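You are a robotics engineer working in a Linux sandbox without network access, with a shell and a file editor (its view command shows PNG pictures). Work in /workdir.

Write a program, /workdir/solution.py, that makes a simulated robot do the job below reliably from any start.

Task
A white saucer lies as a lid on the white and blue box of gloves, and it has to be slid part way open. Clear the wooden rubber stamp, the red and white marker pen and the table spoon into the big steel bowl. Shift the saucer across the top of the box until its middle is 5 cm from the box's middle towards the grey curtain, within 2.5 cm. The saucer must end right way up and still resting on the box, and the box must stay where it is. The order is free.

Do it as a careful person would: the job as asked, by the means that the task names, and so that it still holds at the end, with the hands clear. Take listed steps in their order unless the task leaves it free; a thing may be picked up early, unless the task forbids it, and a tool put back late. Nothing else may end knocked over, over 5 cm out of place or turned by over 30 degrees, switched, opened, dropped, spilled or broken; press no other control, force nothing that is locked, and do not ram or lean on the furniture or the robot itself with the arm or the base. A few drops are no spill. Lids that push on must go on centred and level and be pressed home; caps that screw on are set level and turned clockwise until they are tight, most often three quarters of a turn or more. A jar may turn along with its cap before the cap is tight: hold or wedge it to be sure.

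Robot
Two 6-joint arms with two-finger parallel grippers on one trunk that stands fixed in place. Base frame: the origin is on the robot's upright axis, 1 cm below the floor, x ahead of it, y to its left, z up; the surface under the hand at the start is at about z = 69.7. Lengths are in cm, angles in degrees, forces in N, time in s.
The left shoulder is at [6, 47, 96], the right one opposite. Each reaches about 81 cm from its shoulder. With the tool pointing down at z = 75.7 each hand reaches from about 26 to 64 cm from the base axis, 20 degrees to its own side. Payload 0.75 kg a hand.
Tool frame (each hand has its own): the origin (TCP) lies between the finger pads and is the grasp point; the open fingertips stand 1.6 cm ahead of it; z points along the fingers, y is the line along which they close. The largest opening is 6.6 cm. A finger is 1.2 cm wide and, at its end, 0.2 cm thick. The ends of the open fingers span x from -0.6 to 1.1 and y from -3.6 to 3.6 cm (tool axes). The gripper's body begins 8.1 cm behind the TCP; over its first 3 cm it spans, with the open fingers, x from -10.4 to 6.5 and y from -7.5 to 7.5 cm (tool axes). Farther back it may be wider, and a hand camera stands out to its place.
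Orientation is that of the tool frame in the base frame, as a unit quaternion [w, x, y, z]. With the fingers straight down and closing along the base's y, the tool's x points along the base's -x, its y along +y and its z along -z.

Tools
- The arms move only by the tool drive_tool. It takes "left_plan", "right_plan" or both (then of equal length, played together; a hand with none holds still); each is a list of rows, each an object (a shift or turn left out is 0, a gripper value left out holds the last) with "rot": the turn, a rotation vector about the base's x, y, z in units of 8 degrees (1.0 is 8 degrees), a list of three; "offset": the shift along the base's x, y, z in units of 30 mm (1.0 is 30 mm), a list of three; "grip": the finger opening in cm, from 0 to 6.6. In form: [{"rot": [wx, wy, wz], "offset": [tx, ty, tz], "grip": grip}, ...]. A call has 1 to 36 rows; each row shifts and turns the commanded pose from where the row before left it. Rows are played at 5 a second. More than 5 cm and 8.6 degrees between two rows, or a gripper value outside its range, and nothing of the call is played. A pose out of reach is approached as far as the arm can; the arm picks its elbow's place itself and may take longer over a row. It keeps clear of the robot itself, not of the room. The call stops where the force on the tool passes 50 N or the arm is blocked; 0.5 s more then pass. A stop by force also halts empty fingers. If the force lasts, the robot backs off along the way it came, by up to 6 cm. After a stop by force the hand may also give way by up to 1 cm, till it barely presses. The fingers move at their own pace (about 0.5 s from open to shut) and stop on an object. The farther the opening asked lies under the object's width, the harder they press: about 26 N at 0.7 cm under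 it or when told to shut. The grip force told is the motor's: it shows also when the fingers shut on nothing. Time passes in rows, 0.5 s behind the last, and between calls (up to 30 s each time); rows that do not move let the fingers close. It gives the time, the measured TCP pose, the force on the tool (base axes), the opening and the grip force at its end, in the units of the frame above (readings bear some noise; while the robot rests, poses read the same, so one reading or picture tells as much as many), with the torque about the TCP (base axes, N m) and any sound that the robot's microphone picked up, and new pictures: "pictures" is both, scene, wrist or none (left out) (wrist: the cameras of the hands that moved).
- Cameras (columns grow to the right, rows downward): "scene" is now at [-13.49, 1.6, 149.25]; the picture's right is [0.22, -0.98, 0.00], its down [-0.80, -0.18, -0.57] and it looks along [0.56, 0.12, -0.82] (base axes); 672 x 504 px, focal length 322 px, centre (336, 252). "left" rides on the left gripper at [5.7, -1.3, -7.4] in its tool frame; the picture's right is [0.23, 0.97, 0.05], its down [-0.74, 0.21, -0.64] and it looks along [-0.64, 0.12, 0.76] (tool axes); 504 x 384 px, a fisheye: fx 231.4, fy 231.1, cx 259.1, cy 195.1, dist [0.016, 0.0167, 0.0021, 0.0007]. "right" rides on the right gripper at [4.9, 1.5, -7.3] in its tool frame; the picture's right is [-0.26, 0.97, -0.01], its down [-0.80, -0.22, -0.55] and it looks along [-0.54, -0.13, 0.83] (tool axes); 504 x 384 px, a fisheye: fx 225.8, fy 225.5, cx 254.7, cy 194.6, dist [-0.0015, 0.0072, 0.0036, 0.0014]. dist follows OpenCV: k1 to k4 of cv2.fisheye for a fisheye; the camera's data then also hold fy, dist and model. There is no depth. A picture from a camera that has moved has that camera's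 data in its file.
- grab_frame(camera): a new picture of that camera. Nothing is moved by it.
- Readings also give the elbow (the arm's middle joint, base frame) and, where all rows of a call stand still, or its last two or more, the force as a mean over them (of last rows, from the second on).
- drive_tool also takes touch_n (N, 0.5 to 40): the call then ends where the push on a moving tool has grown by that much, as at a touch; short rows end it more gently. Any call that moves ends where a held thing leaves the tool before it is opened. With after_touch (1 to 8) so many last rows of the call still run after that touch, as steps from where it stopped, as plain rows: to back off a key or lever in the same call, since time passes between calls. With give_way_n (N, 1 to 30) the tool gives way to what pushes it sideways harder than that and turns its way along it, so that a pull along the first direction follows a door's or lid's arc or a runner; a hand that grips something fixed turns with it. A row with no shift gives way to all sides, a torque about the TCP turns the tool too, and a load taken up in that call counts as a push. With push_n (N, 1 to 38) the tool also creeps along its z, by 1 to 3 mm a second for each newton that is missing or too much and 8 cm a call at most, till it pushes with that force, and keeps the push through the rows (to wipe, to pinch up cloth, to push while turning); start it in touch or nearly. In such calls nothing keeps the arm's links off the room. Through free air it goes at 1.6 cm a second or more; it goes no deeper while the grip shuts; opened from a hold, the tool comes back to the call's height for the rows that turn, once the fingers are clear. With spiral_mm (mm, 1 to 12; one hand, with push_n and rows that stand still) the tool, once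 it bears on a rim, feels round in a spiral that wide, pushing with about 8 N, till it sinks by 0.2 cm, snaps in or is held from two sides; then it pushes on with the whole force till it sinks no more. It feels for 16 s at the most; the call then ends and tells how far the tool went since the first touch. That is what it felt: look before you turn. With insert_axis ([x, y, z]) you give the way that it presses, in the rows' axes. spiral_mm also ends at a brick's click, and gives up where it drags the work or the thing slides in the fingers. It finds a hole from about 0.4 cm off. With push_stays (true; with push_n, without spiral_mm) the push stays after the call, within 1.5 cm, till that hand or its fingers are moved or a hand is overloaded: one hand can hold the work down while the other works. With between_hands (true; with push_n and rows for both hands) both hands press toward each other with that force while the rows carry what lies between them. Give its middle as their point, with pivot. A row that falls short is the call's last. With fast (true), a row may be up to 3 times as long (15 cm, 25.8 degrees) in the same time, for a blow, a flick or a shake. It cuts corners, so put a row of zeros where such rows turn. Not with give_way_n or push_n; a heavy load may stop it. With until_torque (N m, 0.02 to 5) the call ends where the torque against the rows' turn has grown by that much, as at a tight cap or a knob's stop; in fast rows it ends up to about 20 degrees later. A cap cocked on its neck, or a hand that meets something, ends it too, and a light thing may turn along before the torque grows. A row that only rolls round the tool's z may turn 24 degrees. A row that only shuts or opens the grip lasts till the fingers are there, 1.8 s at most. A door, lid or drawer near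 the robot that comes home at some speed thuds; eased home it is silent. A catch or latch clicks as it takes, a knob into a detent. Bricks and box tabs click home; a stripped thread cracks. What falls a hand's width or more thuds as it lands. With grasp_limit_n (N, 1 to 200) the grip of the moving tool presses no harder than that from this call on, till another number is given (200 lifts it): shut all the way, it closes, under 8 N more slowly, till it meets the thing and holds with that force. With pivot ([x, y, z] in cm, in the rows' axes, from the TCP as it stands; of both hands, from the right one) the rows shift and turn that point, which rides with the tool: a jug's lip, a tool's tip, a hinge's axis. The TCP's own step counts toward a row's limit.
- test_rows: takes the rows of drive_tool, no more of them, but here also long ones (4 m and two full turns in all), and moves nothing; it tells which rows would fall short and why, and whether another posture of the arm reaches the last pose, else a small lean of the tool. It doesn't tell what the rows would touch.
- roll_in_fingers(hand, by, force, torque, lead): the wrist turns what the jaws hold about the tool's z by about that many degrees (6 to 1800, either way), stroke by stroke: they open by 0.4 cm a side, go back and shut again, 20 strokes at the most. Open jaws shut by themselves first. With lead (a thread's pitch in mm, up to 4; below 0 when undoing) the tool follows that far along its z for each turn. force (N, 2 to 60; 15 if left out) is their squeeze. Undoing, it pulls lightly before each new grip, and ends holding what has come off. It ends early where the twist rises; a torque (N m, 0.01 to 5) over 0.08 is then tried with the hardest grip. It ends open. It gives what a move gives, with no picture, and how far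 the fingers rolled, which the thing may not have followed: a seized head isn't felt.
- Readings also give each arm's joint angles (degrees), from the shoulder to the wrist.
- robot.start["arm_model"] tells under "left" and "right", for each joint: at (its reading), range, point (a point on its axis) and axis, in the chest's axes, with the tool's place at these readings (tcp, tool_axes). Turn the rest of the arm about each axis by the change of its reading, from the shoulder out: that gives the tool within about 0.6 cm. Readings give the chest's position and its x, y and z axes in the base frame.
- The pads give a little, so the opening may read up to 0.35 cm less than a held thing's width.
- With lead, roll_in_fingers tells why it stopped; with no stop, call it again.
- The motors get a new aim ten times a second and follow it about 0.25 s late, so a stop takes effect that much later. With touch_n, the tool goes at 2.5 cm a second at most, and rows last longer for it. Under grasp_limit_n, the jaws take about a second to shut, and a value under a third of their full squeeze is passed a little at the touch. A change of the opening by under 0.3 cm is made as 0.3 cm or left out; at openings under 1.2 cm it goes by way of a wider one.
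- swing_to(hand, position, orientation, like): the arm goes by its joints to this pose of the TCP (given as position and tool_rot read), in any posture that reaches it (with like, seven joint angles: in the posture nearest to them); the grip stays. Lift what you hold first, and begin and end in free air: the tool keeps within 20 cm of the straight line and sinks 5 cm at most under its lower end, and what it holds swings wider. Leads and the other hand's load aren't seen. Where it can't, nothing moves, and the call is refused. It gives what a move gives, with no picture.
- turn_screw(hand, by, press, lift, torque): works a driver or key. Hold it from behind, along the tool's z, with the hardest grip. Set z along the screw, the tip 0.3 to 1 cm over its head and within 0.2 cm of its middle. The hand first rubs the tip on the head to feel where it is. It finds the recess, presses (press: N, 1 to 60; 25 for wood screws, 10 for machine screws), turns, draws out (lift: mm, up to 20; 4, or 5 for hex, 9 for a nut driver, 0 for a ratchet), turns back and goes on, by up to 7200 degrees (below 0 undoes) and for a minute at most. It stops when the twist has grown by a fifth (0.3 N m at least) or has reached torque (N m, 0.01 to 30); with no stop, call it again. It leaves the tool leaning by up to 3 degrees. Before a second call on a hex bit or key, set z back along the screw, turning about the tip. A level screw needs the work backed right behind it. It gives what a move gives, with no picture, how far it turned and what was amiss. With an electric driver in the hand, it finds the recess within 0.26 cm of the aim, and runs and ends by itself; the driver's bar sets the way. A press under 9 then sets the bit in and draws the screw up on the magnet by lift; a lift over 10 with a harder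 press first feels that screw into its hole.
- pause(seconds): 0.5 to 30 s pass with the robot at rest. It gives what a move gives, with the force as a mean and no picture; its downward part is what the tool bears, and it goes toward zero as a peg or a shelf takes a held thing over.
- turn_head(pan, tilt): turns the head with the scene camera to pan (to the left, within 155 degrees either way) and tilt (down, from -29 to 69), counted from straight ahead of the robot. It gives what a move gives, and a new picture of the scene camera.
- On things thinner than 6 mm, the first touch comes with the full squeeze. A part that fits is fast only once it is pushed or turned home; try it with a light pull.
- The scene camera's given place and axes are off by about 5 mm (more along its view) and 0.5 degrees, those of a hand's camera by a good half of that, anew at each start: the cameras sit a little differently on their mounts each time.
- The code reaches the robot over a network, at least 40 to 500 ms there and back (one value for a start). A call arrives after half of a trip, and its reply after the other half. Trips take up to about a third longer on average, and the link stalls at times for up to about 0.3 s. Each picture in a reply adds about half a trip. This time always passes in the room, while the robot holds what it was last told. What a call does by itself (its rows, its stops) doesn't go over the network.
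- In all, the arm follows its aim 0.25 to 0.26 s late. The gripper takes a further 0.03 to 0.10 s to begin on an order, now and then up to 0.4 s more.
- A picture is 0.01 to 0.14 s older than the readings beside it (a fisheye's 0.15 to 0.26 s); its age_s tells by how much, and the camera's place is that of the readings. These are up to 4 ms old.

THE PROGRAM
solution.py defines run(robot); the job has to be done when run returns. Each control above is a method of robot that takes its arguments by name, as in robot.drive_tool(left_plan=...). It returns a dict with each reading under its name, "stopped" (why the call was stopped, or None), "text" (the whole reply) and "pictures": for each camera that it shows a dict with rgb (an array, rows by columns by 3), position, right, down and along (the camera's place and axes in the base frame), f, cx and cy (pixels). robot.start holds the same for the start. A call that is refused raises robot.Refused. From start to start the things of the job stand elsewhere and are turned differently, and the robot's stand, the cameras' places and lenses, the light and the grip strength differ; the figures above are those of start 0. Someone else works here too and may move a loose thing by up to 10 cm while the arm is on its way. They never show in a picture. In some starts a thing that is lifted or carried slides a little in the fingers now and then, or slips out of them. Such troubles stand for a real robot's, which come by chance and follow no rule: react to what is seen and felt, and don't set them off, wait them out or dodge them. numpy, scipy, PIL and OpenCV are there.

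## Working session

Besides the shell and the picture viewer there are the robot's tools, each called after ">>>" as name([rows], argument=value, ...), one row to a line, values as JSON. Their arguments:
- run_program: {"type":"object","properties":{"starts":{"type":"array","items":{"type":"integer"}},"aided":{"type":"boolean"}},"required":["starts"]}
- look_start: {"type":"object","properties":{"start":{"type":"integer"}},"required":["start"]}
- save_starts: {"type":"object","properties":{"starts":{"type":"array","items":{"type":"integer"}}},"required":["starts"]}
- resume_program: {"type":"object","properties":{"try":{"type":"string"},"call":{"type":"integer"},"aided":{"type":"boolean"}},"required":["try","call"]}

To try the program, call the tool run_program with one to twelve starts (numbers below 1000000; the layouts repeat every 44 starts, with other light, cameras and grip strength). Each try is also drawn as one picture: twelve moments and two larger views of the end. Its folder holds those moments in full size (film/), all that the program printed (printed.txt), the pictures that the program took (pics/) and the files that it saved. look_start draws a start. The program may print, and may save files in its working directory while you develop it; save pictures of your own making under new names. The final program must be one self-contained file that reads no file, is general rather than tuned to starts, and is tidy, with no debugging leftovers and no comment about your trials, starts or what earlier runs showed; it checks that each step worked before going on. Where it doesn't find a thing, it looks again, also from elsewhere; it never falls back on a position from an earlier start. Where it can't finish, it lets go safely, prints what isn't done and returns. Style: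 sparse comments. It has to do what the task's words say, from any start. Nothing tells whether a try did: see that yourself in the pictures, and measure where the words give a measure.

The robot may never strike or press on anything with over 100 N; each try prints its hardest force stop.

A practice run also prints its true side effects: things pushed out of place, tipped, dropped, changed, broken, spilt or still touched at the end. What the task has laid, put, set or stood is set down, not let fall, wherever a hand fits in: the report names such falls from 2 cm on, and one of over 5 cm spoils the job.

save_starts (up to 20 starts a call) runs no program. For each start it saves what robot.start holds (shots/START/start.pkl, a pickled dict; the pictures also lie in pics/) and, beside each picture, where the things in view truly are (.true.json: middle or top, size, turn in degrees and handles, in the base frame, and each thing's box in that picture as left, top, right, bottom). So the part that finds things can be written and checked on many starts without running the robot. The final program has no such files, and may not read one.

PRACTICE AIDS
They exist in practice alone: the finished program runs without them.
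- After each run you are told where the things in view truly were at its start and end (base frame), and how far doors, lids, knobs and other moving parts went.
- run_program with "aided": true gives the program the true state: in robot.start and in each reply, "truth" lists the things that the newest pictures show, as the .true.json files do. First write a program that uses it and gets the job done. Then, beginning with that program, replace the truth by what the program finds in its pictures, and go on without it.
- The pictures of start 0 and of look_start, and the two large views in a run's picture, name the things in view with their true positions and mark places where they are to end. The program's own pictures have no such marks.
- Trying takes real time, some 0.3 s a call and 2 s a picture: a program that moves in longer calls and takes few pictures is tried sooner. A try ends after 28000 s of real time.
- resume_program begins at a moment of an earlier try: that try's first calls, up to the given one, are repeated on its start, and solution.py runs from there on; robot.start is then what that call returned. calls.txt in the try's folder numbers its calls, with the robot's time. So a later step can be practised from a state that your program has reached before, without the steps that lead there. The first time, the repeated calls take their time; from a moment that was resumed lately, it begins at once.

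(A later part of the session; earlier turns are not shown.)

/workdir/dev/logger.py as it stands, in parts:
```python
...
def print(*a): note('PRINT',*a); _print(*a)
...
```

View /workdir/runs/005_start0/film.png

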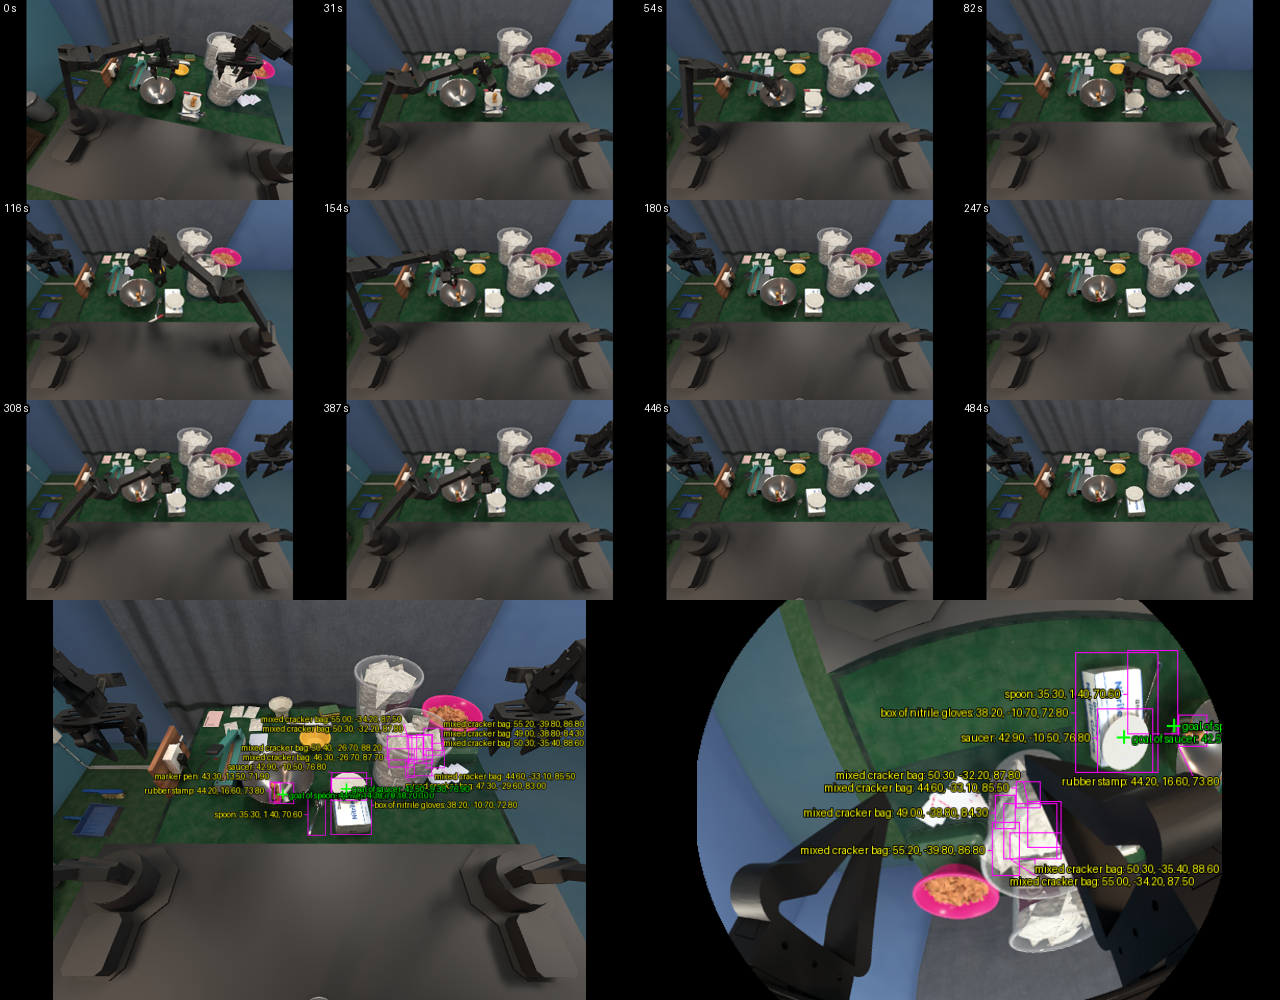

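```bash
cd /workdir/dev && cat common.py mont.py && python3 - <<'E'
import pickle
L=pickle.load(open('/workdir/runs/005_start0/log.pkl','rb'))
for l in L[:12]:
    if l[0]!='note': print(l[0], list(l[2].keys())); 
print(L[0][2]['truth'])
E
```

```text
import json,pickle,os,numpy as np
def truth(s):
    T={}
    for c in ['scene','right','left']:
        for t in json.load(open(f'/workdir/shots/{s}/pics/000_{c}.true.json'))['things']:
            T.setdefault(t['name'],t)
    return T
def start(s): return pickle.load(open(f'/workdir/shots/{s}/start.pkl','rb'))
from scipy.spatial.transform import Rotation as Rot
def camR(p): return np.array([p['right'],p['down'],p['along']]).T
def project(p,X,pos=None,R=None):
    pos=p['position'] if pos is None else pos; R=camR(p) if R is None else R
    c=(np.asarray(X)-pos)@R
    if 'dist' in p:
        r=np.hypot(c[...,0],c[...,1])+1e-9; th=np.arctan2(r,c[...,2]); k=p['dist']
        s=th*(1+k[0]*th**2+k[1]*th**4+k[2]*th**6+k[3]*th**8)/r
        return np.stack([p['cx']+p['f']*s*c[...,0],p['cy']+p['fy']*s*c[...,1]],-1)
    return np.stack([p['cx']+p['f']*c[...,0]/c[...,2],p['cy']+p['f']*c[...,1]/c[...,2]],-1)
def ray(p,uv):
    uv=np.asarray(uv,float);x=(uv[...,0]-p['cx'])/p['f'];y=(uv[...,1]-p['cy'])/p.get('fy',p['f'])
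    if 'dist' in p:
        rd=np.hypot(x,y)+1e-9;th=rd.copy();k=p['dist']
        for _ in range(10): th=rd/(1+k[0]*th**2+k[1]*th**4+k[2]*th**6+k[3]*th**8)
        d=np.stack([np.sin(th)*x/rd,np.sin(th)*y/rd,np.cos(th)],-1)
    else: d=np.stack([x,y,np.ones_like(x)],-1)
    return d@camR(p).T
def onplane(p,uv,z):
    d=ray(p,uv);return p['position']+d*((z-p['position'][2])/d[...,2:3])
def toolpose(r,h):
    q=r[h+'_tool_rot'];return np.array(r[h+'_position']),Rot.from_quat([q[1],q[2],q[3],q[0]])
def pts(t):
    c=np.array(t['centre']);s=np.array(t['size']);Rz=Rot.from_euler('z',t['yaw'],degrees=True)
    a=np.linspace(0,2*np.pi,90)
    circ=lambda r,z:np.c_[c[0]+r*np.cos(a),c[1]+r*np.sin(a),np.full(90,z)]
    z0,z1=t['foot_top_z']
    if t['name'].startswith('box'): return c+Rot.apply(Rz,np.array([[i,j,k] for i in(-.5,.5) for j in(-.5,.5) for k in(-.5,.5)])*s)
    if t['name']=='saucer': return circ(s[1]/2,z1-.1)
    if t['name'].startswith('steel'): return np.r_[circ(s[1]/2,z1-.1),circ(4.3,z0)]
    if t['name'].startswith('marker'): return np.concatenate([c+Rz.apply(np.c_[np.full(90,e*s[0]/2),.75*np.cos(a),.75*np.sin(a)]) for e in(-1,1)])
import cv2
def ortho(p,z,x0,x1,y0,y1,res):
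    xs=np.arange(x1,x0,-res);ys=np.arange(y1,y0,-res)
    X,Y=np.meshgrid(xs,ys,indexing='ij')
    uv=project(p,np.stack([X,Y,np.full_like(X,z)],-1)).astype(np.float32)
    return cv2.remap(p['rgb'],uv[...,0],uv[...,1],cv2.INTER_LINEAR)
def grid(im,x0,x1,y0,y1,res,step=10):
    im=im.copy()
    for x in range(int(np.ceil(x0/step))*step,int(x1),step):
        r=min(int((x1-x)/res),im.shape[0]-1);im[r,::3]=(255,255,0);cv2.putText(im,str(x),(0,r-1),0,.35,(255,255,0))
    for y in range(int(np.ceil(y0/step))*step,int(y1),step):
        c=min(int((y1-y)/res),im.shape[1]-1);im[::3,c]=(255,255,0);cv2.putText(im,str(y),(c+1,10),0,.35,(255,255,0))
    return im
N={'box':'box of nitrile gloves','marker':'marker pen','spoon':'spoon','stamp':'rubber stamp','saucer':'saucer','bowl':'mixing bowl'}
class J: pass
class Replay:
    def grab_frame(self,camera): return self.r
def cuepic(G,v,f,sc,half=(7,12),cell=.07):
    m=G['MODELS'][f.model];lv=f.z+sc*m[:,2].mean();low=f.xy-half;size=(2*np.array(half)/cell).astype(int)
    c=v.cues(low,size,lv,cell,cell*.7)
    x,y=np.meshgrid(*(low[i]+cell*np.arange(size[i]) for i in(0,1)),indexing='ij')
    im=cv2.remap(v.lens['rgb'],v.project(np.stack([x,y,x*0+lv],-1)),None,cv2.INTER_LINEAR)
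    e=(c[G['METAL']][...,None]*[0,90,255]+c[G['CLOTH']][...,None]*[0,70,0]+c[G['WHITE']][...,None]*[130,130,130]+c[G['RED']][...,None]*[200,0,0]+c[G['WOOD']][...,None]*[200,120,0])
    e=np.maximum(e,c[:12].max(0)[...,None]*[255,255,0]).clip(0,255).astype(np.uint8)
    eye=v.position;xy=f.xy+G['turned'](m[:,:2]*sc,f.yaw);q=eye[:2]+(xy-eye[:2])*(eye[2]-lv)/(eye[2]-f.z-m[:,2:3]*sc)
    for a,r in zip((q-low)/cell,m):
        if r[4]<12: cv2.circle(im,(int(a[1]+.5),int(a[0]+.5)),1,(255,0,255),-1)
    return np.vstack([im[::-1,::-1],e[::-1,::-1]])
def views(G,path):
    L=pickle.load(open(path+'/log.pkl','rb'))
    j=J();j.reply=L[0][2];j.robot=Replay();H={k:G['Hand'](j,k) for k in('left','right')};tag=None
    for n,k,r in L:
        if n=='note': tag=r
        elif n=='turn_head' or n=='grab_frame' and k['camera']=='scene': yield ('scene',),None,G['View'](r['pictures']['scene']),r
        elif n=='grab_frame':
            j.robot.r=r;h=H[k['camera']];yield tag,h,h.view(),r
        elif n=='drive_tool': j.reply=r
import sys
from PIL import Image, ImageDraw
def mont(files,cols,out='/workdir/dev/m.png',crop=None,scale=1):
    ims=[]
    for f in files:
        im=Image.open(f).convert('RGB') if isinstance(f,str) else Image.fromarray(f)
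        if crop: im=im.crop(crop)
        if scale!=1: im=im.resize((int(im.width*scale),int(im.height*scale)),Image.LANCZOS)
        if isinstance(f,str): ImageDraw.Draw(im).text((2,2),f.split('/')[-1],fill=(255,255,0))
        ims.append(im)
    w=max(i.width for i in ims);h=max(i.height for i in ims)
    W=Image.new('RGB',(cols*w,((len(ims)+cols-1)//cols)*h))
    for k,im in enumerate(ims): W.paste(im,((k%cols)*w,(k//cols)*h))
    W.save(out)
if __name__=='__main__':
    mont(sys.argv[3:],int(sys.argv[1]),scale=float(sys.argv[2]))
start ['stopped', 'text', 'clock', 'left_position', 'left_tool_rot', 'left_contact_force', 'left_torque', 'left_opening', 'left_finger_force', 'left_joint angles', 'left_elbow', 'right_position', 'right_tool_rot', 'right_contact_force', 'right_torque', 'right_opening', 'right_finger_force', 'right_joint angles', 'right_elbow', 'chest position', 'chest axes', 'head pan, tilt', 'truth', 'pictures', 'arm_model']
drive_tool ['stopped', 'text', 'clock', 'left_position', 'left_tool_rot', 'left_contact_force', 'left_torque', 'left_opening', 'left_finger_force', 'left_joint angles', 'left_elbow', 'right_position', 'right_tool_rot', 'right_contact_force', 'right_torque', 'right_opening', 'right_finger_force', 'right_joint angles', 'right_elbow', "left joints allow a turn about the tool's z of", 'chest position', 'chest axes', 'head pan, tilt', 'truth', 'pictures']
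drive_tool ['stopped', 'text', 'clock', 'left_position', 'left_tool_rot', 'left_contact_force', 'left_torque', 'left_opening', 'left_finger_force', 'left_joint angles', 'left_elbow', 'right_position', 'right_tool_rot', 'right_contact_force', 'right_torque', 'right_opening', 'right_finger_force', 'right_joint angles', 'right_elbow', "right joints allow a turn about the tool's z of", 'chest position', 'chest axes', 'head pan, tilt', 'truth', 'pictures']
turn_head ['stopped', 'text', 'clock', 'left_position', 'left_tool_rot', 'left_contact_force', 'left_torque', 'left_opening', 'left_finger_force', 'left_joint angles', 'left_elbow', 'right_position', 'right_tool_rot', 'right_contact_force', 'right_torque', 'right_opening', 'right_finger_force', 'right_joint angles', 'right_elbow', 'chest position', 'chest axes', 'head pan, tilt', 'truth', 'pictures']
drive_tool ['stopped', 'text', 'clock', 'left_position', 'left_tool_rot', 'left_contact_force', 'left_torque', 'left_opening', 'left_finger_force', 'left_joint angles', 'left_elbow', 'right_position', 'right_tool_rot', 'right_contact_force', 'right_torque', 'right_opening', 'right_finger_force', 'right_joint angles', 'right_elbow', "right joints allow a turn about the tool's z of", 'chest position', 'chest axes', 'head pan, tilt', 'truth', 'pictures']
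grab_frame ['stopped', 'text', 'taken', 'truth', 'pictures']
drive_tool ['stopped', 'text', 'clock', 'left_position', 'left_tool_rot', 'left_contact_force', 'left_torque', 'left_opening', 'left_finger_force', 'left_joint angles', 'left_elbow', 'right_position', 'right_tool_rot', 'right_contact_force', 'right_torque', 'right_opening', 'right_finger_force', 'right_joint angles', 'right_elbow', "right joints allow a turn about the tool's z of", 'chest position', 'chest axes', 'head pan, tilt', 'truth', 'pictures']
grab_frame ['stopped', 'text', 'taken', 'truth', 'pictures']
[{'name': 'rubber stamp', 'centre': [37.7, -10.1, 80.3], 'size': [5.9, 3.0, 7.4], 'yaw': 1.0, 'tilt': 1, 'foot_top_z': [76.6, 84.1], 'handles': [[37.7, -10.1, 82.4]]}, {'name': 'mixing bowl', 'top': [40.8, 14.9, 70.1], 'size': [8.5, 8.5], 'yaw': -9.0}, {'name': 'marker pen', 'centre': [45.8, -9.3, 76.8], 'size': [12.9, 1.9, 1.7], 'yaw': 91.0, 'tilt': 0, 'foot_top_z': [76.0, 77.7]}, {'name': 'spoon', 'centre': [29.5, -10.0, 76.8], 'size': [18.0, 3.8, 1.7], 'yaw': -84.0, 'tilt': 1, 'foot_top_z': [75.9, 77.6], 'handles': [[29.2, -7.5, 76.7]]}, {'name': 'saucer', 'centre': [37.7, -9.4, 76.8], 'size': [12.4, 12.2, 1.7], 'yaw': 1.0, 'tilt': 0, 'foot_top_z': [76.0, 77.7]}, {'name': 'box of nitrile gloves', 'centre': [37.7, -9.4, 72.8], 'size': [20.5, 11.6, 6.3], 'yaw': 1.0, 'tilt': 0, 'foot_top_z': [69.7, 76.0]}, {'name': 'steel mixing bowl', 'centre': [40.8, 14.9, 75.6], 'size': [24.8, 24.4, 11.9], 'yaw': -9.0, 'tilt': 0, 'foot_top_z': [69.7, 81.6]}, {'name': 'mixed cracker bag', 'centre': [46.3, -26.7, 87.7], 'size': [5.9, 8.8, 1.9], 'yaw': -109.0, 'tilt': 98, 'foot_top_z': [82.8, 92.5]}, {'name': 'mixed cracker bag', 'centre': [50.4, -26.7, 88.2], 'size': [5.9, 8.8, 1.9], 'yaw': -171.0, 'tilt': 59, 'foot_top_z':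 [83.2, 93.1]}, {'name': 'mixed cracker bag', 'centre': [44.6, -33.1, 85.5], 'size': [5.9, 8.8, 1.9], 'yaw': -76.0, 'tilt': 102, 'foot_top_z': [80.8, 90.2]}, {'name': 'mixed cracker bag', 'centre': [50.3, -32.2, 87.8], 'size': [5.9, 8.8, 1.9], 'yaw': -93.0, 'tilt': 22, 'foot_top_z': [84.9, 90.6]}, {'name': 'mixed cracker bag', 'centre': [50.3, -35.4, 88.6], 'size': [5.9, 8.8, 1.9], 'yaw': 155.0, 'tilt': 44, 'foot_top_z': [84.7, 92.4]}, {'name': 'mixed cracker bag', 'centre': [45.6, -27.3, 82.2], 'size': [5.9, 8.8, 1.9], 'yaw': -122.0, 'tilt': 102, 'foot_top_z': [77.0, 87.4]}, {'name': 'mixed cracker bag', 'centre': [52.9, -22.4, 85.6], 'size': [5.9, 8.8, 1.9], 'yaw': -166.0, 'tilt': 97, 'foot_top_z': [80.2, 90.9]}, {'name': 'mixed cracker bag', 'centre': [47.3, -29.6, 83.0], 'size': [5.9, 8.8, 1.9], 'yaw': -78.0, 'tilt': 74, 'foot_top_z': [77.9, 88.2]}, {'name': 'mixed cracker bag', 'centre': [50.9, -31.7, 85.8], 'size': [5.9, 8.8, 1.9], 'yaw': 153.0, 'tilt': 13, 'foot_top_z': [83.9, 87.7]}]
```

```bash
cd /workdir/runs/005_start0; cut -c1-110 calls.txt | head -70
```

```text
1 4.2 s drive_tool
2 6.9 s drive_tool
3 8.1 s turn_head
4 13.4 s drive_tool
5 13.4 s grab_frame
6 15.4 s drive_tool
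7 15.4 s grab_frame
8 22.1 s drive_tool
9 22.1 s grab_frame
10 31.1 s drive_tool
11 31.2 s grab_frame
12 33.3 s drive_tool
13 34.0 s drive_tool
14 34.1 s grab_frame
15 35.2 s drive_tool
16 36.0 s drive_tool
17 36.8 s drive_tool
18 37.8 s drive_tool
19 38.5 s drive_tool
20 39.5 s drive_tool
21 40.7 s drive_tool
22 42.2 s drive_tool
23 42.3 s grab_frame
24 46.4 s drive_tool
25 46.5 s grab_frame
26 48.8 s drive_tool
27 49.8 s drive_tool
28 49.9 s grab_frame
29 51.2 s drive_tool
30 52.0 s drive_tool
31 54.3 s drive_tool
32 55.7 s drive_tool
33 55.8 s grab_frame
34 57.4 s drive_tool
35 59.1 s drive_tool
36 60.1 s drive_tool
37 61.3 s drive_tool
38 61.3 s grab_frame
39 66.8 s drive_tool
40 66.9 s grab_frame
41 68.2 s grab_frame
42 76.9 s drive_tool
43 77.0 s grab_frame
44 79.3 s drive_tool
45 80.1 s drive_tool
46 80.1 s grab_frame
47 81.0 s drive_tool
48 81.8 s drive_tool
49 82.5 s drive_tool
50 82.6 s grab_frame
51 83.8 s drive_tool
52 84.6 s drive_tool
53 85.4 s drive_tool
54 88.0 s drive_tool
55 90.0 s drive_tool
56 91.2 s drive_tool
57 92.8 s drive_tool
58 92.8 s grab_frame
59 102.1 s drive_tool
60 103.4 s drive_tool
61 104.6 s drive_tool
62 106.9 s drive_tool
63 108.1 s drive_tool
64 110.1 s drive_tool
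65 111.8 s drive_tool
66 113.0 s drive_tool
67 116.3 s drive_tool
68 116.3 s grab_frame
69 124.3 s drive_tool
70 131.3 s drive_tool
```

```bash
cd /workdir/dev && cat > tl.py <<'E'
import pickle,sys,numpy as np
NM={'box of nitrile gloves':'box','marker pen':'marker','spoon':'spoon','rubber stamp':'stamp','saucer':'saucer','steel mixing bowl':'bowl'}
def timeline(path,lo=0,hi=10**9,moves=False,skip=('update','search','plan')):
    L=pickle.load(open(path+'/log.pkl','rb'));n=0;last={}
    for name,k,r in L:
        if name=='note':
            if lo<=n<=hi and r[0] not in skip: print(n,' '.join(r)[:200])
            continue
        if name!='start': n+=1
        if moves and name=='drive_tool' and lo<=n<=hi:
            s='left' if 'left_plan' in k else 'right';rows=k[s+'_plan']
            d=3*np.sum([x.get('offset',[0,0,0]) for x in rows],0)
            print(n,'  mv',s[0],len(rows),np.round(d,1),'->',r[s+'_position'],'F',r[s+'_contact_force'],'o',r[s+'_opening'],'T' if r['stopped'] else '')
        for t in r.get('truth',[]):
            if t['name'] in NM and 'centre' in t:
                v=np.r_[t['centre'],t['yaw']/10,t['tilt']/10];nm=NM[t['name']]
                if nm not in last or np.abs(v-last[nm]).max()>0.35:
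                    if lo<=n<=hi: print(n,'      TRUE',nm,t['centre'],'yaw',t['yaw'],'tilt',t['tilt'],t['foot_top_z'])
                    last[nm]=v
if __name__=='__main__':
    a=sys.argv
    import glob
    timeline(glob.glob('/workdir/runs/'+a[1])[0],int(a[2]) if len(a)>2 else 0,int(a[3]) if len(a)>3 else 10**9,len(a)>4)
E
python3 tl.py 005_start0 20 120 m
```

```text
20   mv l 2 [ 0.2 -0.5 -1.8] -> [37.94, -10.45, 81.82] F [-15.3, 26.2, 1.8] o 5.9 
21   mv l 2 [0 0 0] -> [37.96, -10.6, 81.85] F [-16.5, 29.0, 1.5] o 2.56 
21       TRUE stamp [38.1, -9.9, 80.4] yaw 3.0 tilt 3 [76.6, 84.2]
21 grip 2.56 25.60 [ 0.01 -0.03 -0.14]
22   mv l 5 [-0.  0.  5.] -> [37.66, -10.21, 83.6] F [1.7, -3.5, -7.9] o 2.56 
22       TRUE stamp [37.8, -9.4, 82.1] yaw 3.0 tilt 2 [78.3, 86.0]
22 lifted 2.56
23 bowl plan [  0.24  -0.32 -50.63 -19.57  -0.31] 3.48 [ 41.1   15.14  73.78 -50.63 -12.65  14.94]
24   mv l 15 [ 4.9 23.5  8.9] -> [42.83, 12.58, 94.58] F [13.8, -13.7, -1.0] o 2.56 
24       TRUE stamp [42.9, 13.2, 92.8] yaw 17.0 tilt 5 [88.9, 96.7]
25 bowl far <bowl 42.2,15.5 z68.9 y0 s0.59 m0.63>
26   mv l 8 [ -0.5   2.8 -10.8] -> [42.27, 15.47, 85.8] F [1.7, -2.3, 4.8] o 2.56 
26       TRUE stamp [42.6, 16.1, 84.0] yaw 19.0 tilt 7 [80.0, 88.0]
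27   mv l 2 [-0.   0.  -3.3] -> [42.32, 15.5, 82.49] F [3.6, -1.2, 5.2] o 2.56 
27       TRUE stamp [42.7, 16.2, 80.7] yaw 19.0 tilt 7 [76.7, 84.7]
28 bowl near <bowl 40.7,13.8 z68.9 y0 s0.50 m0.39>
29   mv l 3 [ 0.  -0.1 -3.6] -> [42.04, 15.8, 78.57] F [-11.3, 9.9, 2.9] o 2.56 
29       TRUE stamp [42.3, 16.6, 76.8] yaw 19.0 tilt 3 [72.9, 80.6]
30   mv l 1 [ 0.3 -0.4  0. ] -> [42.28, 15.45, 78.5] F [-11.5, 10.4, 2.6] o 2.56 
31   mv l 17 [ 0.   0.  -4.1] -> [42.19, 15.4, 76.83] F [1.0, -1.5, -2.5] o 2.56 T
31       TRUE stamp [42.5, 16.2, 75.0] yaw 19.0 tilt 2 [71.2, 78.9]
31 lower True 1.44 [1.0, -1.5, -2.5]
32   mv l 10 [ 0.   0.  -2.4] -> [42.26, 15.33, 76.84] F [0.2, -0.7, -1.2] o 2.56 T
32 lower True 1.45 [0.2, -0.7, -1.2]
34   mv l 5 [0 0 0] -> [42.24, 15.3, 76.84] F [4.8, -2.9, 0.4] o 4.1 
34       TRUE stamp [42.6, 15.9, 73.8] yaw 21.0 tilt 0 [70.1, 77.5]
35   mv l 6 [-1.3  1.5  5.7] -> [40.94, 16.7, 81.61] F [11.0, -8.4, -8.0] o 4.1 
36   mv l 2 [0. 0. 4.] -> [40.64, 16.9, 85.17] F [-2.9, 0.6, -9.2] o 4.1 
37   mv l 2 [0 0 0] -> [40.69, 16.97, 85.42] F [-0.8, 0.6, -7.9] o 6.59 
39   mv l 23 [-13.9  25.5  23.1] -> [27.65, 41.81, 110.2] F [10.4, -3.1, 6.0] o 6.59 
42   mv r 26 [ 18.9  37.2 -19.6] -> [46.41, -5.03, 89.84] F [-6.4, -6.7, 2.8] o 6.59 
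43 far <marker 45.4,-9.3 z75.3 y89 s0.90 m0.90>
44   mv r 7 [-0.9 -0.1 -9.8] -> [45.69, -5.16, 80.24] F [5.4, 5.4, 4.6] o 6.59 
45   mv r 1 [-0.2  0.  -0.2] -> [45.62, -5.15, 80.02] F [5.3, 6.1, 4.6] o 6.59 
46 near <marker 45.4,-10.8 z75.3 y89 s0.83 m0.83> [45.58 -4.91 78.41]
47   mv r 1 [-0.1 -1.4  0. ] -> [44.84, -6.77, 77.92] F [21.0, 23.1, -4.7] o 6.59 
47       TRUE saucer [36.9, -10.2, 77.7] yaw -8.0 tilt 22 [73.7, 81.8]
48   mv r 1 [0.7 0.2 0. ] -> [45.74, -6.37, 79.53] F [-19.1, -18.2, 0.1] o 6.59 
48       TRUE saucer [36.5, -10.5, 76.8] yaw -7.0 tilt 0 [76.0, 77.7]
49   mv r 1 [-0.2 -0.2  0. ] -> [45.65, -6.5, 79.27] F [11.2, 12.4, 1.0] o 6.59 
50 near <marker 45.4,-10.7 z75.3 y89 s0.81 m0.81> [45.6  -6.27 77.66]
51   mv r 2 [0 0 0] -> [45.64, -6.51, 79.25] F [-4.5, -3.6, -0.5] o 2.92 
52   mv r 1 [-0.1  0.   0.4] -> [45.62, -6.53, 79.25] F [6.5, 6.0, -1.8] o 2.92 
53   mv r 1 [-0.1  0.  -1. ] -> [45.54, -6.62, 78.81] F [12.1, 10.2, 2.0] o 2.92 
54   mv r 13 [-0.1 -0.1 -3. ] -> [45.69, -6.46, 77.7] F [-10.4, -9.5, 0.0] o 2.92 T
54 lower True 0.73 [-10.4, -9.5, 0.0]
55   mv r 8 [-0.  -0.  -1.9] -> [45.87, -6.35, 77.66] F [14.9, 16.1, 1.9] o 2.92 T
55 lower True 0.69 [14.9, 16.1, 1.9]
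55 down 0.69 [0.42 0.24 0.68] [ 45.43  -6.33  75.37 -91.     1.38   1.19]
56   mv r 2 [0 0 0] -> [45.64, -6.5, 77.77] F [-16.4, -16.6, -0.4] o 1.8 
56 grip 1.80 25.90 [0.18 0.07 0.79]
57   mv r 5 [0. 0. 5.] -> [45.38, -6.74, 80.88] F [-2.5, -2.8, -8.0] o 1.8 
57       TRUE marker [45.4, -9.7, 80.1] yaw 91.0 tilt 3 [79.0, 81.2]
57 lifted 1.80
58 relay [ 27.54   0.31  68.97 100.15  -1.12  -1.43] 8.10
59   mv r 36 [-18.    6.9   1.8] -> [28.04, 0.4, 84.63] F [6.1, 13.3, 0.8] o 1.8 
59       TRUE marker [27.5, 3.4, 83.5] yaw -78.0 tilt 5 [82.1, 84.9]
60   mv r 4 [ 0.   0.  -8.9] -> [28.18, 0.75, 77.02] F [0.4, 5.0, 5.1] o 1.8 
60       TRUE marker [27.5, 3.8, 76.0] yaw -78.0 tilt 4 [74.6, 77.3]
60       TRUE spoon [29.5, -9.0, 79.1] yaw -83.0 tilt 23 [74.7, 83.5]
61   mv r 3 [-0.7 -0.2 -3.3] -> [27.47, 0.41, 73.45] F [1.9, 4.5, 4.8] o 1.8 
61       TRUE marker [26.8, 3.5, 72.3] yaw -78.0 tilt 5 [71.0, 73.7]
61       TRUE spoon [35.1, 1.2, 70.3] yaw -12.0 tilt 168 [68.3, 72.4]
62   mv r 18 [ 0.   0.  -4.4] -> [27.4, 0.37, 71.88] F [0.7, 1.0, -0.6] o 1.8 T
62       TRUE marker [26.7, 3.4, 70.9] yaw -78.0 tilt 3 [69.7, 72.1]
62 lower True 1.31 [0.7, 1.0, -0.6]
63   mv r 12 [ 0.   0.  -2.8] -> [27.42, 0.42, 71.9] F [2.0, 3.7, -0.6] o 1.8 T
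63 lower True 1.33 [2.0, 3.7, -0.6]
64   mv r 5 [0 0 0] -> [27.41, 0.34, 71.86] F [-0.6, -2.3, 1.4] o 3.38 
64       TRUE marker [25.5, 3.2, 70.5] yaw -59.0 tilt 61 [69.1, 71.8]
65   mv r 6 [-0.1 -0.2  6. ] -> [27.22, 0.05, 76.53] F [5.5, 12.4, -8.5] o 3.38 
66   mv r 2 [0 0 0] -> [27.23, 0.07, 76.62] F [9.0, 19.9, -7.3] o 6.59 
67   mv r 31 [  0.7 -42.3  31.7] -> [27.52, 0.75, 106.9] F [-7.5, -13.8, -5.8] o 6.59 
69   mv r 21 [ -0.2 -42.8   2.7] -> [27.58, -41.78, 109.97] F [10.9, 4.0, 5.7] o 6.59 
70   mv l 30 [  0.4 -44.  -26.2] -> [28.12, -1.93, 83.92] F [2.7, -5.9, 4.7] o 6.59 
71 far <marker 26.9,3.2 z68.9 y-63 s0.95 m0.95>
72   mv l 7 [  0.4   1.2 -10.1] -> [28.16, -0.63, 73.69] F [-4.5, 10.0, 4.4] o 6.59 
73   mv l 1 [ 0.3 -0.1  0. ] -> [28.37, -0.57, 73.46] F [-10.9, 22.5, 4.2] o 6.59 
74   mv l 1 [ 0.1 -0.1  0. ] -> [28.57, -0.69, 73.52] F [-9.5, 19.7, 5.3] o 6.59 
75 near <marker 26.4,2.9 z68.9 y-63 s0.79 m0.97> [28.41 -0.12 72.  ]
76   mv l 2 [0 0 0] -> [28.59, -0.71, 73.51] F [-0.6, 1.0, 4.0] o 2.92 
77   mv l 1 [-0.6 -0.1 -0.1] -> [28.27, -0.83, 73.38] F [4.9, -9.2, 2.1] o 2.92 
78   mv l 1 [-0.3 -0.   0. ] -> [27.95, -0.74, 73.17] F [5.1, -10.7, 0.2] o 2.92 
79   mv l 1 [ 0.   0.1 -0.9] -> [27.98, -0.92, 72.99] F [3.4, -5.6, 3.5] o 2.92 
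80   mv l 1 [-0.   0.3 -0.7] -> [27.86, -0.76, 72.36] F [1.5, -5.3, 4.7] o 2.92 
81   mv l 1 [ 0.1  0.1 -0. ] -> [27.84, -0.61, 72.1] F [1.8, -7.1, 4.9] o 2.92 
82   mv l 11 [-0.   0.5 -2.6] -> [27.63, -0.5, 71.24] F [-3.2, 8.2, -0.2] o 2.92 T
82 lower True 0.61 [-3.2, 8.2, -0.2]
83   mv l 8 [-0.   0.3 -1.8] -> [27.64, -0.54, 71.23] F [-0.3, 0.9, 0.2] o 2.92 T
83 lower True 0.61 [-0.3, 0.9, 0.2]
83 down 0.61 [-0.3  -0.22  0.58] [ 27.79   0.23  69.12 -63.     0.63 -10.3 ]
84   mv l 2 [0 0 0] -> [27.5, -0.59, 71.19] F [0.1, -1.6, 0.2] o 1.58 
84       TRUE spoon [35.1, 1.3, 70.3] yaw -13.0 tilt 172 [68.4, 72.2]
84       TRUE box [38.1, -9.3, 72.8] yaw -1.0 tilt 0 [69.7, 76.0]
84 grip 1.58 25.90 [-0.45 -0.27  0.54]
85   mv l 5 [0. 0. 5.] -> [27.52, -0.39, 74.82] F [8.8, -22.1, -9.4] o 1.58 
85       TRUE marker [25.4, 3.4, 74.2] yaw -61.0 tilt 58 [72.9, 75.5]
85       TRUE spoon [35.3, 1.4, 70.6] yaw -15.0 tilt 177 [69.4, 71.8]
85 lifted 1.58
86 bowl plan [  -4.48   -2.21 -180.     -1.94   -5.26] 5.31 [  36.38   13.18   71.84 -180.      1.94    5.26]
87   mv l 31 [ 9.9 16.1 16.3] -> [37.63, 15.02, 91.99] F [11.8, -10.5, -2.2] o 1.58 
87       TRUE marker [41.0, 15.2, 90.0] yaw -179.0 tilt 66 [86.6, 93.3]
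88 bowl far <bowl 41.9,15.4 z68.9 y0 s0.60 m0.67>
89   mv l 7 [-0.3 -1.7 -9.5] -> [37.52, 13.39, 84.27] F [2.5, -2.2, 6.0] o 1.58 
89       TRUE marker [41.1, 13.6, 82.4] yaw -178.0 tilt 67 [79.2, 85.5]
90   mv l 1 [-0.3 -0.1 -1.7] -> [37.28, 13.28, 82.59] F [2.7, -1.6, 4.9] o 1.58 
90       TRUE marker [40.8, 13.5, 80.7] yaw -178.0 tilt 67 [77.5, 83.8]
91 bowl near <bowl 43.3,16.1 z68.9 y0 s0.51 m0.39>
92   mv l 4 [-0.   0.  -5.2] -> [37.19, 13.29, 77.28] F [2.4, -3.1, 5.9] o 1.58 
92       TRUE marker [40.9, 13.5, 75.3] yaw -178.0 tilt 66 [72.2, 78.5]
93   mv l 16 [ 0.   0.  -3.8] -> [37.13, 13.25, 73.82] F [4.5, -4.7, -1.9] o 1.58 T
93       TRUE stamp [43.3, 16.2, 73.8] yaw 16.0 tilt 0 [70.1, 77.5]
93       TRUE marker [40.9, 13.6, 72.2] yaw -176.0 tilt 63 [69.5, 74.8]
93       TRUE bowl [41.8, 14.6, 75.6] yaw -9.0 tilt 0 [69.7, 81.6]
93 lower True 0.37 [4.5, -4.7, -1.9]
94   mv l 2 [ 0.   0.  -0.4] -> [37.2, 13.21, 73.83] F [3.1, -3.1, 1.5] o 1.58 
94 lower False 0.38 [3.1, -3.1, 1.5]
96   mv l 5 [0 0 0] -> [37.2, 13.21, 73.84] F [-0.1, 0.6, 0.4] o 3.2 
96       TRUE marker [40.9, 13.5, 71.9] yaw -176.0 tilt 53 [69.5, 74.3]
97   mv l 7 [0.2 0.6 6. ] -> [37.13, 13.86, 78.41] F [3.8, -5.1, -8.5] o 3.2 
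98   mv l 3 [0.  0.  7.1] -> [37.17, 13.77, 85.34] F [-1.0, 0.6, -7.6] o 3.2 
99   mv l 2 [0 0 0] -> [37.23, 13.79, 85.46] F [-1.0, 0.5, -8.8] o 6.59 
101   mv l 36 [-8.3 23.1 23.1] -> [29.87, 36.12, 110.23] F [10.5, -5.5, 5.6] o 6.59 
102   mv l 6 [-1.7  4.6 -0. ] -> [28.22, 40.92, 110.33] F [11.7, -4.0, 5.3] o 6.59 
105   mv l 29 [  1.2 -42.6 -26.5] -> [29.0, 3.87, 110.28] F [-3.6, 11.8, -5.2] o 6.59 
106 far <spoon 37.3,1.9 z68.9 y-15 s0.78 m0.77>
107   mv l 25 [  4.3  -2.6 -35.7] -> [32.63, 1.84, 74.55] F [-9.8, 19.4, 9.7] o 6.52 
107       TRUE stamp [42.5, 14.6, 74.5] yaw -17.0 tilt 42 [69.7, 79.3]
107       TRUE marker [41.0, 13.8, 72.6] yaw 171.0 tilt 24 [71.1, 74.1]
107       TRUE bowl [42.6, 15.4, 77.6] yaw -14.0 tilt 42 [61.6, 93.6]
108   mv l 1 [ 0.7 -0.6  0. ] -> [33.3, 1.19, 74.53] F [-13.0, 24.6, 10.0] o 6.48 
108       TRUE saucer [37.2, -10.9, 76.8] yaw -8.0 tilt 0 [76.0, 77.7]
108       TRUE box [38.5, -9.8, 72.8] yaw 0.0 tilt 0 [69.6, 76.0]
109 near <spoon 36.9,0.5 z68.9 y-22 s0.66 m0.64> [33.45  1.64 72.97]
110   mv l 2 [-0.4 -0.8  0.1] -> [33.84, 0.76, 74.49] F [5.7, -8.3, 8.8] o 6.34 
110       TRUE stamp [42.8, 14.8, 74.5] yaw -10.0 tilt 42 [69.7, 79.3]
110       TRUE marker [41.4, 13.8, 72.6] yaw 178.0 tilt 24 [71.1, 74.1]
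110       TRUE bowl [42.8, 15.6, 77.6] yaw -8.0 tilt 42 [61.6, 93.6]
111   mv l 1 [-0.9 -0.3  0. ] -> [33.79, 0.76, 74.49] F [10.1, -9.6, 5.9] o 6.37 
111       TRUE stamp [43.1, 15.2, 74.5] yaw -8.0 tilt 36 [69.7, 79.2]
111       TRUE marker [41.6, 14.1, 72.8] yaw 178.0 tilt 29 [71.4, 74.1]
111       TRUE bowl [43.4, 16.3, 77.5] yaw -5.0 tilt 35 [62.6, 92.4]
112   mv l 1 [-0.9 -0.3  0. ] -> [32.13, -0.04, 74.39] F [5.5, -5.5, 3.6] o 6.52 
112       TRUE stamp [44.2, 16.6, 73.8] yaw 10.0 tilt 0 [70.1, 77.5]
112       TRUE marker [43.3, 13.5, 71.9] yaw 157.0 tilt 55 [69.5, 74.4]
112       TRUE saucer [37.0, -11.8, 76.8] yaw -4.0 tilt 0 [76.0, 77.7]
112       TRUE box [38.2, -10.7, 72.8] yaw 4.0 tilt 0 [69.7, 76.0]
112       TRUE bowl [44.7, 14.3, 75.6] yaw -2.0 tilt 0 [69.7, 81.6]
113   mv l 1 [0.8 0.5 0. ] -> [32.11, 0.13, 74.18] F [3.0, -11.8, 3.0] o 6.52 
114   mv l 1 [0.8 0.3 0. ] -> [32.88, 0.47, 74.14] F [2.5, -8.0, 2.5] o 6.59 
115 near <spoon 36.5,1.0 z68.9 y-22 s0.51 m0.50> [33.08  0.9  72.58]
115 PRINT spoon: it is no longer there
116   mv l 10 [ 0.   0.  14.1] -> [32.75, 0.71, 86.1] F [0.0, 1.2, -7.5] o 6.59 
117   mv l 27 [-6.  42.  20.8] -> [27.42, 42.01, 109.6] F [10.6, -3.9, 5.8] o 6.59 
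119   mv l 28 [ -0.2 -38.6 -26.2] -> [26.88, 3.72, 83.54] F [1.8, -4.0, 5.2] o 6.59 
120 far <spoon 36.4,-0.1 z68.9 y-22 s0.46 m0.45>
```

```bash
cd /workdir/dev && python3 - <<'E'
import pickle,numpy as np
L=[l for l in pickle.load(open('/workdir/runs/005_start0/log.pkl','rb')) if l[0]!='note']
print(L[0][2]['arm_model'])
for i in (47,67,105): print(i,L[i][2]['stopped'],L[i][2]['text'][:900],'\n')
E
```

```text
{'left': {'at': [53.0, 22.2, 0.0, 70.51, 0.02, 88.12, 52.81], 'range': [[-175.0, 175.0], [-104.0, 70.0], [0.0, 0.0], [2.0, 178.0], [-175.0, 175.0], [-105.0, 126.0], [-175.0, 175.0]], 'point': [[6.0, 47.0, -4.8], [6.0, 47.0, 0.0], [6.0, 47.0, 0.0], [16.14, 33.54, 25.52], [28.17, 17.59, 24.58], [34.18, 9.61, 24.1], [34.08, 9.73, 13.63]], 'axis': [[0.0, 0.0, -1.0], [0.7986, 0.6019, 0.0], [0.0, 0.0, 0.0], [0.7986, 0.6019, 0.0], [-0.6012, 0.7977, 0.0474], [0.7986, 0.6019, -0.0004], [0.0091, -0.0114, 0.9999]], 'slides': [False, False, False, False, False, False, False], 'tcp': [34.0, 9.84, 4.13], 'tool_axes': [[-1.0, 0.0024, 0.0083], [0.0025, 0.9999, 0.0114], [-0.0083, 0.0114, -0.9999]]}, 'right': {'at': [49.68, 3.83, 0.0, 77.24, -0.09, 99.64, 49.59], 'range': [[-175.0, 175.0], [-104.0, 70.0], [0.0, 0.0], [2.0, 178.0], [-175.0, 175.0], [-105.0, 126.0], [-175.0, 175.0]], 'point': [[6.0, -47.0, -4.81], [6.0, -47.0, 0.0], [6.0, -47.0, 0.0], [11.14, -40.94, 29.53], [23.93, -25.88, 32.64], [30.32, -18.34, 34.19], [30.25, -18.45, 23.72]], 'axis': [[0.0, 0.0, 1.0], [-0.7624, 0.6471, 0.0], [0.0, 0.0, 0.0], [-0.7624, 0.6471, 0.0], [0.6393, 0.7532, 0.1552], [-0.7623, 0.6473, -0.0015], [-0.0069, -0.0105, -0.9999]], 'slides': [False, False, False, False, False, False, False], 'tcp': [30.19, -18.55, 14.22], 'tool_axes': [[-1.0, -0.0005, 0.0061], [-0.0005, 0.9999, -0.0105], [-0.0061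, -0.0105, -0.9999]]}}
47 None clock: 81.0
left_position: [27.66, 41.88, 110.17]
left_tool_rot: [-0.003, 0.001, 1.0, 0.002]
left_contact_force: [10.2, -3.6, 6.2]
left_torque: [-0.11, -0.23, -0.04]
left_opening: 6.59
left_finger_force: 0.0
left_joint angles: [13.5, -24.9, 0.0, 106.4, -0.2, 99.0, 13.3]
left_elbow: [-0.99, 48.7, 125.69]
right_position: [44.84, -6.77, 77.92]
right_tool_rot: [0.004, 0.711, 0.702, -0.039]
right_contact_force: [21.0, 23.1, -4.7]
right_torque: [-0.28, 0.29, -0.06]
right_opening: 6.59
right_finger_force: 0.1
right_joint angles: [46.1, 58.8, 0.0, 48.0, -0.3, 77.7, 136.9]
right_elbow: [25.9, -26.31, 106.51]
right joints allow a turn about the tool's z of: [30.0, -310.0]
chest position: [0.0, 0.0, 96.01]
chest axes: [[1.0, 0.0, 0.0], [0.0, 1.0, 0.0], [0.0, 0.0, 1.0]]
head pan, tilt: [0.1, 55.0] 

67 None clock: 116.3
left_position: [27.67, 41.91, 110.17]
left_tool_rot: [-0.003, 0.001, 1.0, 0.002]
left_contact_force: [-1.2, 2.1, -2.3]
left_torque: [-0.17, -0.32, -0.05]
left_opening: 6.59
left_finger_force: 0.0
left_joint angles: [13.5, -24.9, 0.0, 106.4, -0.2, 99.0, 13.2]
left_elbow: [-1.1, 48.7, 125.69]
right_position: [27.52, 0.75, 106.9]
right_tool_rot: [-0.007, 0.768, -0.641, -0.005]
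right_contact_force: [-7.5, -13.8, -5.8]
right_torque: [0.29, -0.2, -0.02]
right_opening: 6.59
right_finger_force: 0.0
right_joint angles: [65.6, 45.3, 0.0, 16.9, 0.3, 116.9, -34.6]
right_elbow: [16.5, -23.8, 112.9]
right hand out of reach, approached as far as the arm can: row 12 (row 12: the arm is stretched; short by 0.7 cm and 0.0 degrees)
right joints allow a turn about the tool's z of: [210.0, -140.0]
chest position: [0.0, 0.0, 96.01]
chest axes: [[1.0, 0.0, 0.0], [0.0, 1.0, 0.0], [0.0, 0.0, 1.0]]
h 

105 None clock: 188.3
left_position: [29.0, 3.87, 110.28]
left_tool_rot: [0.109, 0.125, 0.979, 0.119]
left_contact_force: [-3.6, 11.8, -5.2]
left_torque: [-0.2, -0.05, -0.12]
left_opening: 6.59
left_finger_force: 0.0
left_joint angles: [69.0, 43.3, 0.0, 15.8, -21.7, 125.4, 42.4]
left_elbow: [14.9, 23.8, 113.82]
left hand out of reach, approached as far as the arm can: row 16 (row 16: joint 5 at its end (1 is at the shoulder); short by 0.5 cm and 0.0 degrees)
right_position: [27.58, -41.79, 109.97]
right_tool_rot: [0.001, 0.0, 1.0, -0.007]
right_contact_force: [-0.3, -1.6, -1.1]
right_torque: [0.09, -0.22, 0.01]
right_opening: 6.59
right_finger_force: 0.1
right_joint angles: [14.2, -25.3, 0.0, 107.1, -0.8, 98.4, 14.1]
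right_elbow: [-1.2, -48.79, 125.7]
left joints allow a turn about the tool's z of: [210.0, -130.0]
chest position: [0.0, 0.0, 96.01]
chest axes: [[1.0, 0.0, 0.0], [0.0, 1.0, 0.0], [0 
```

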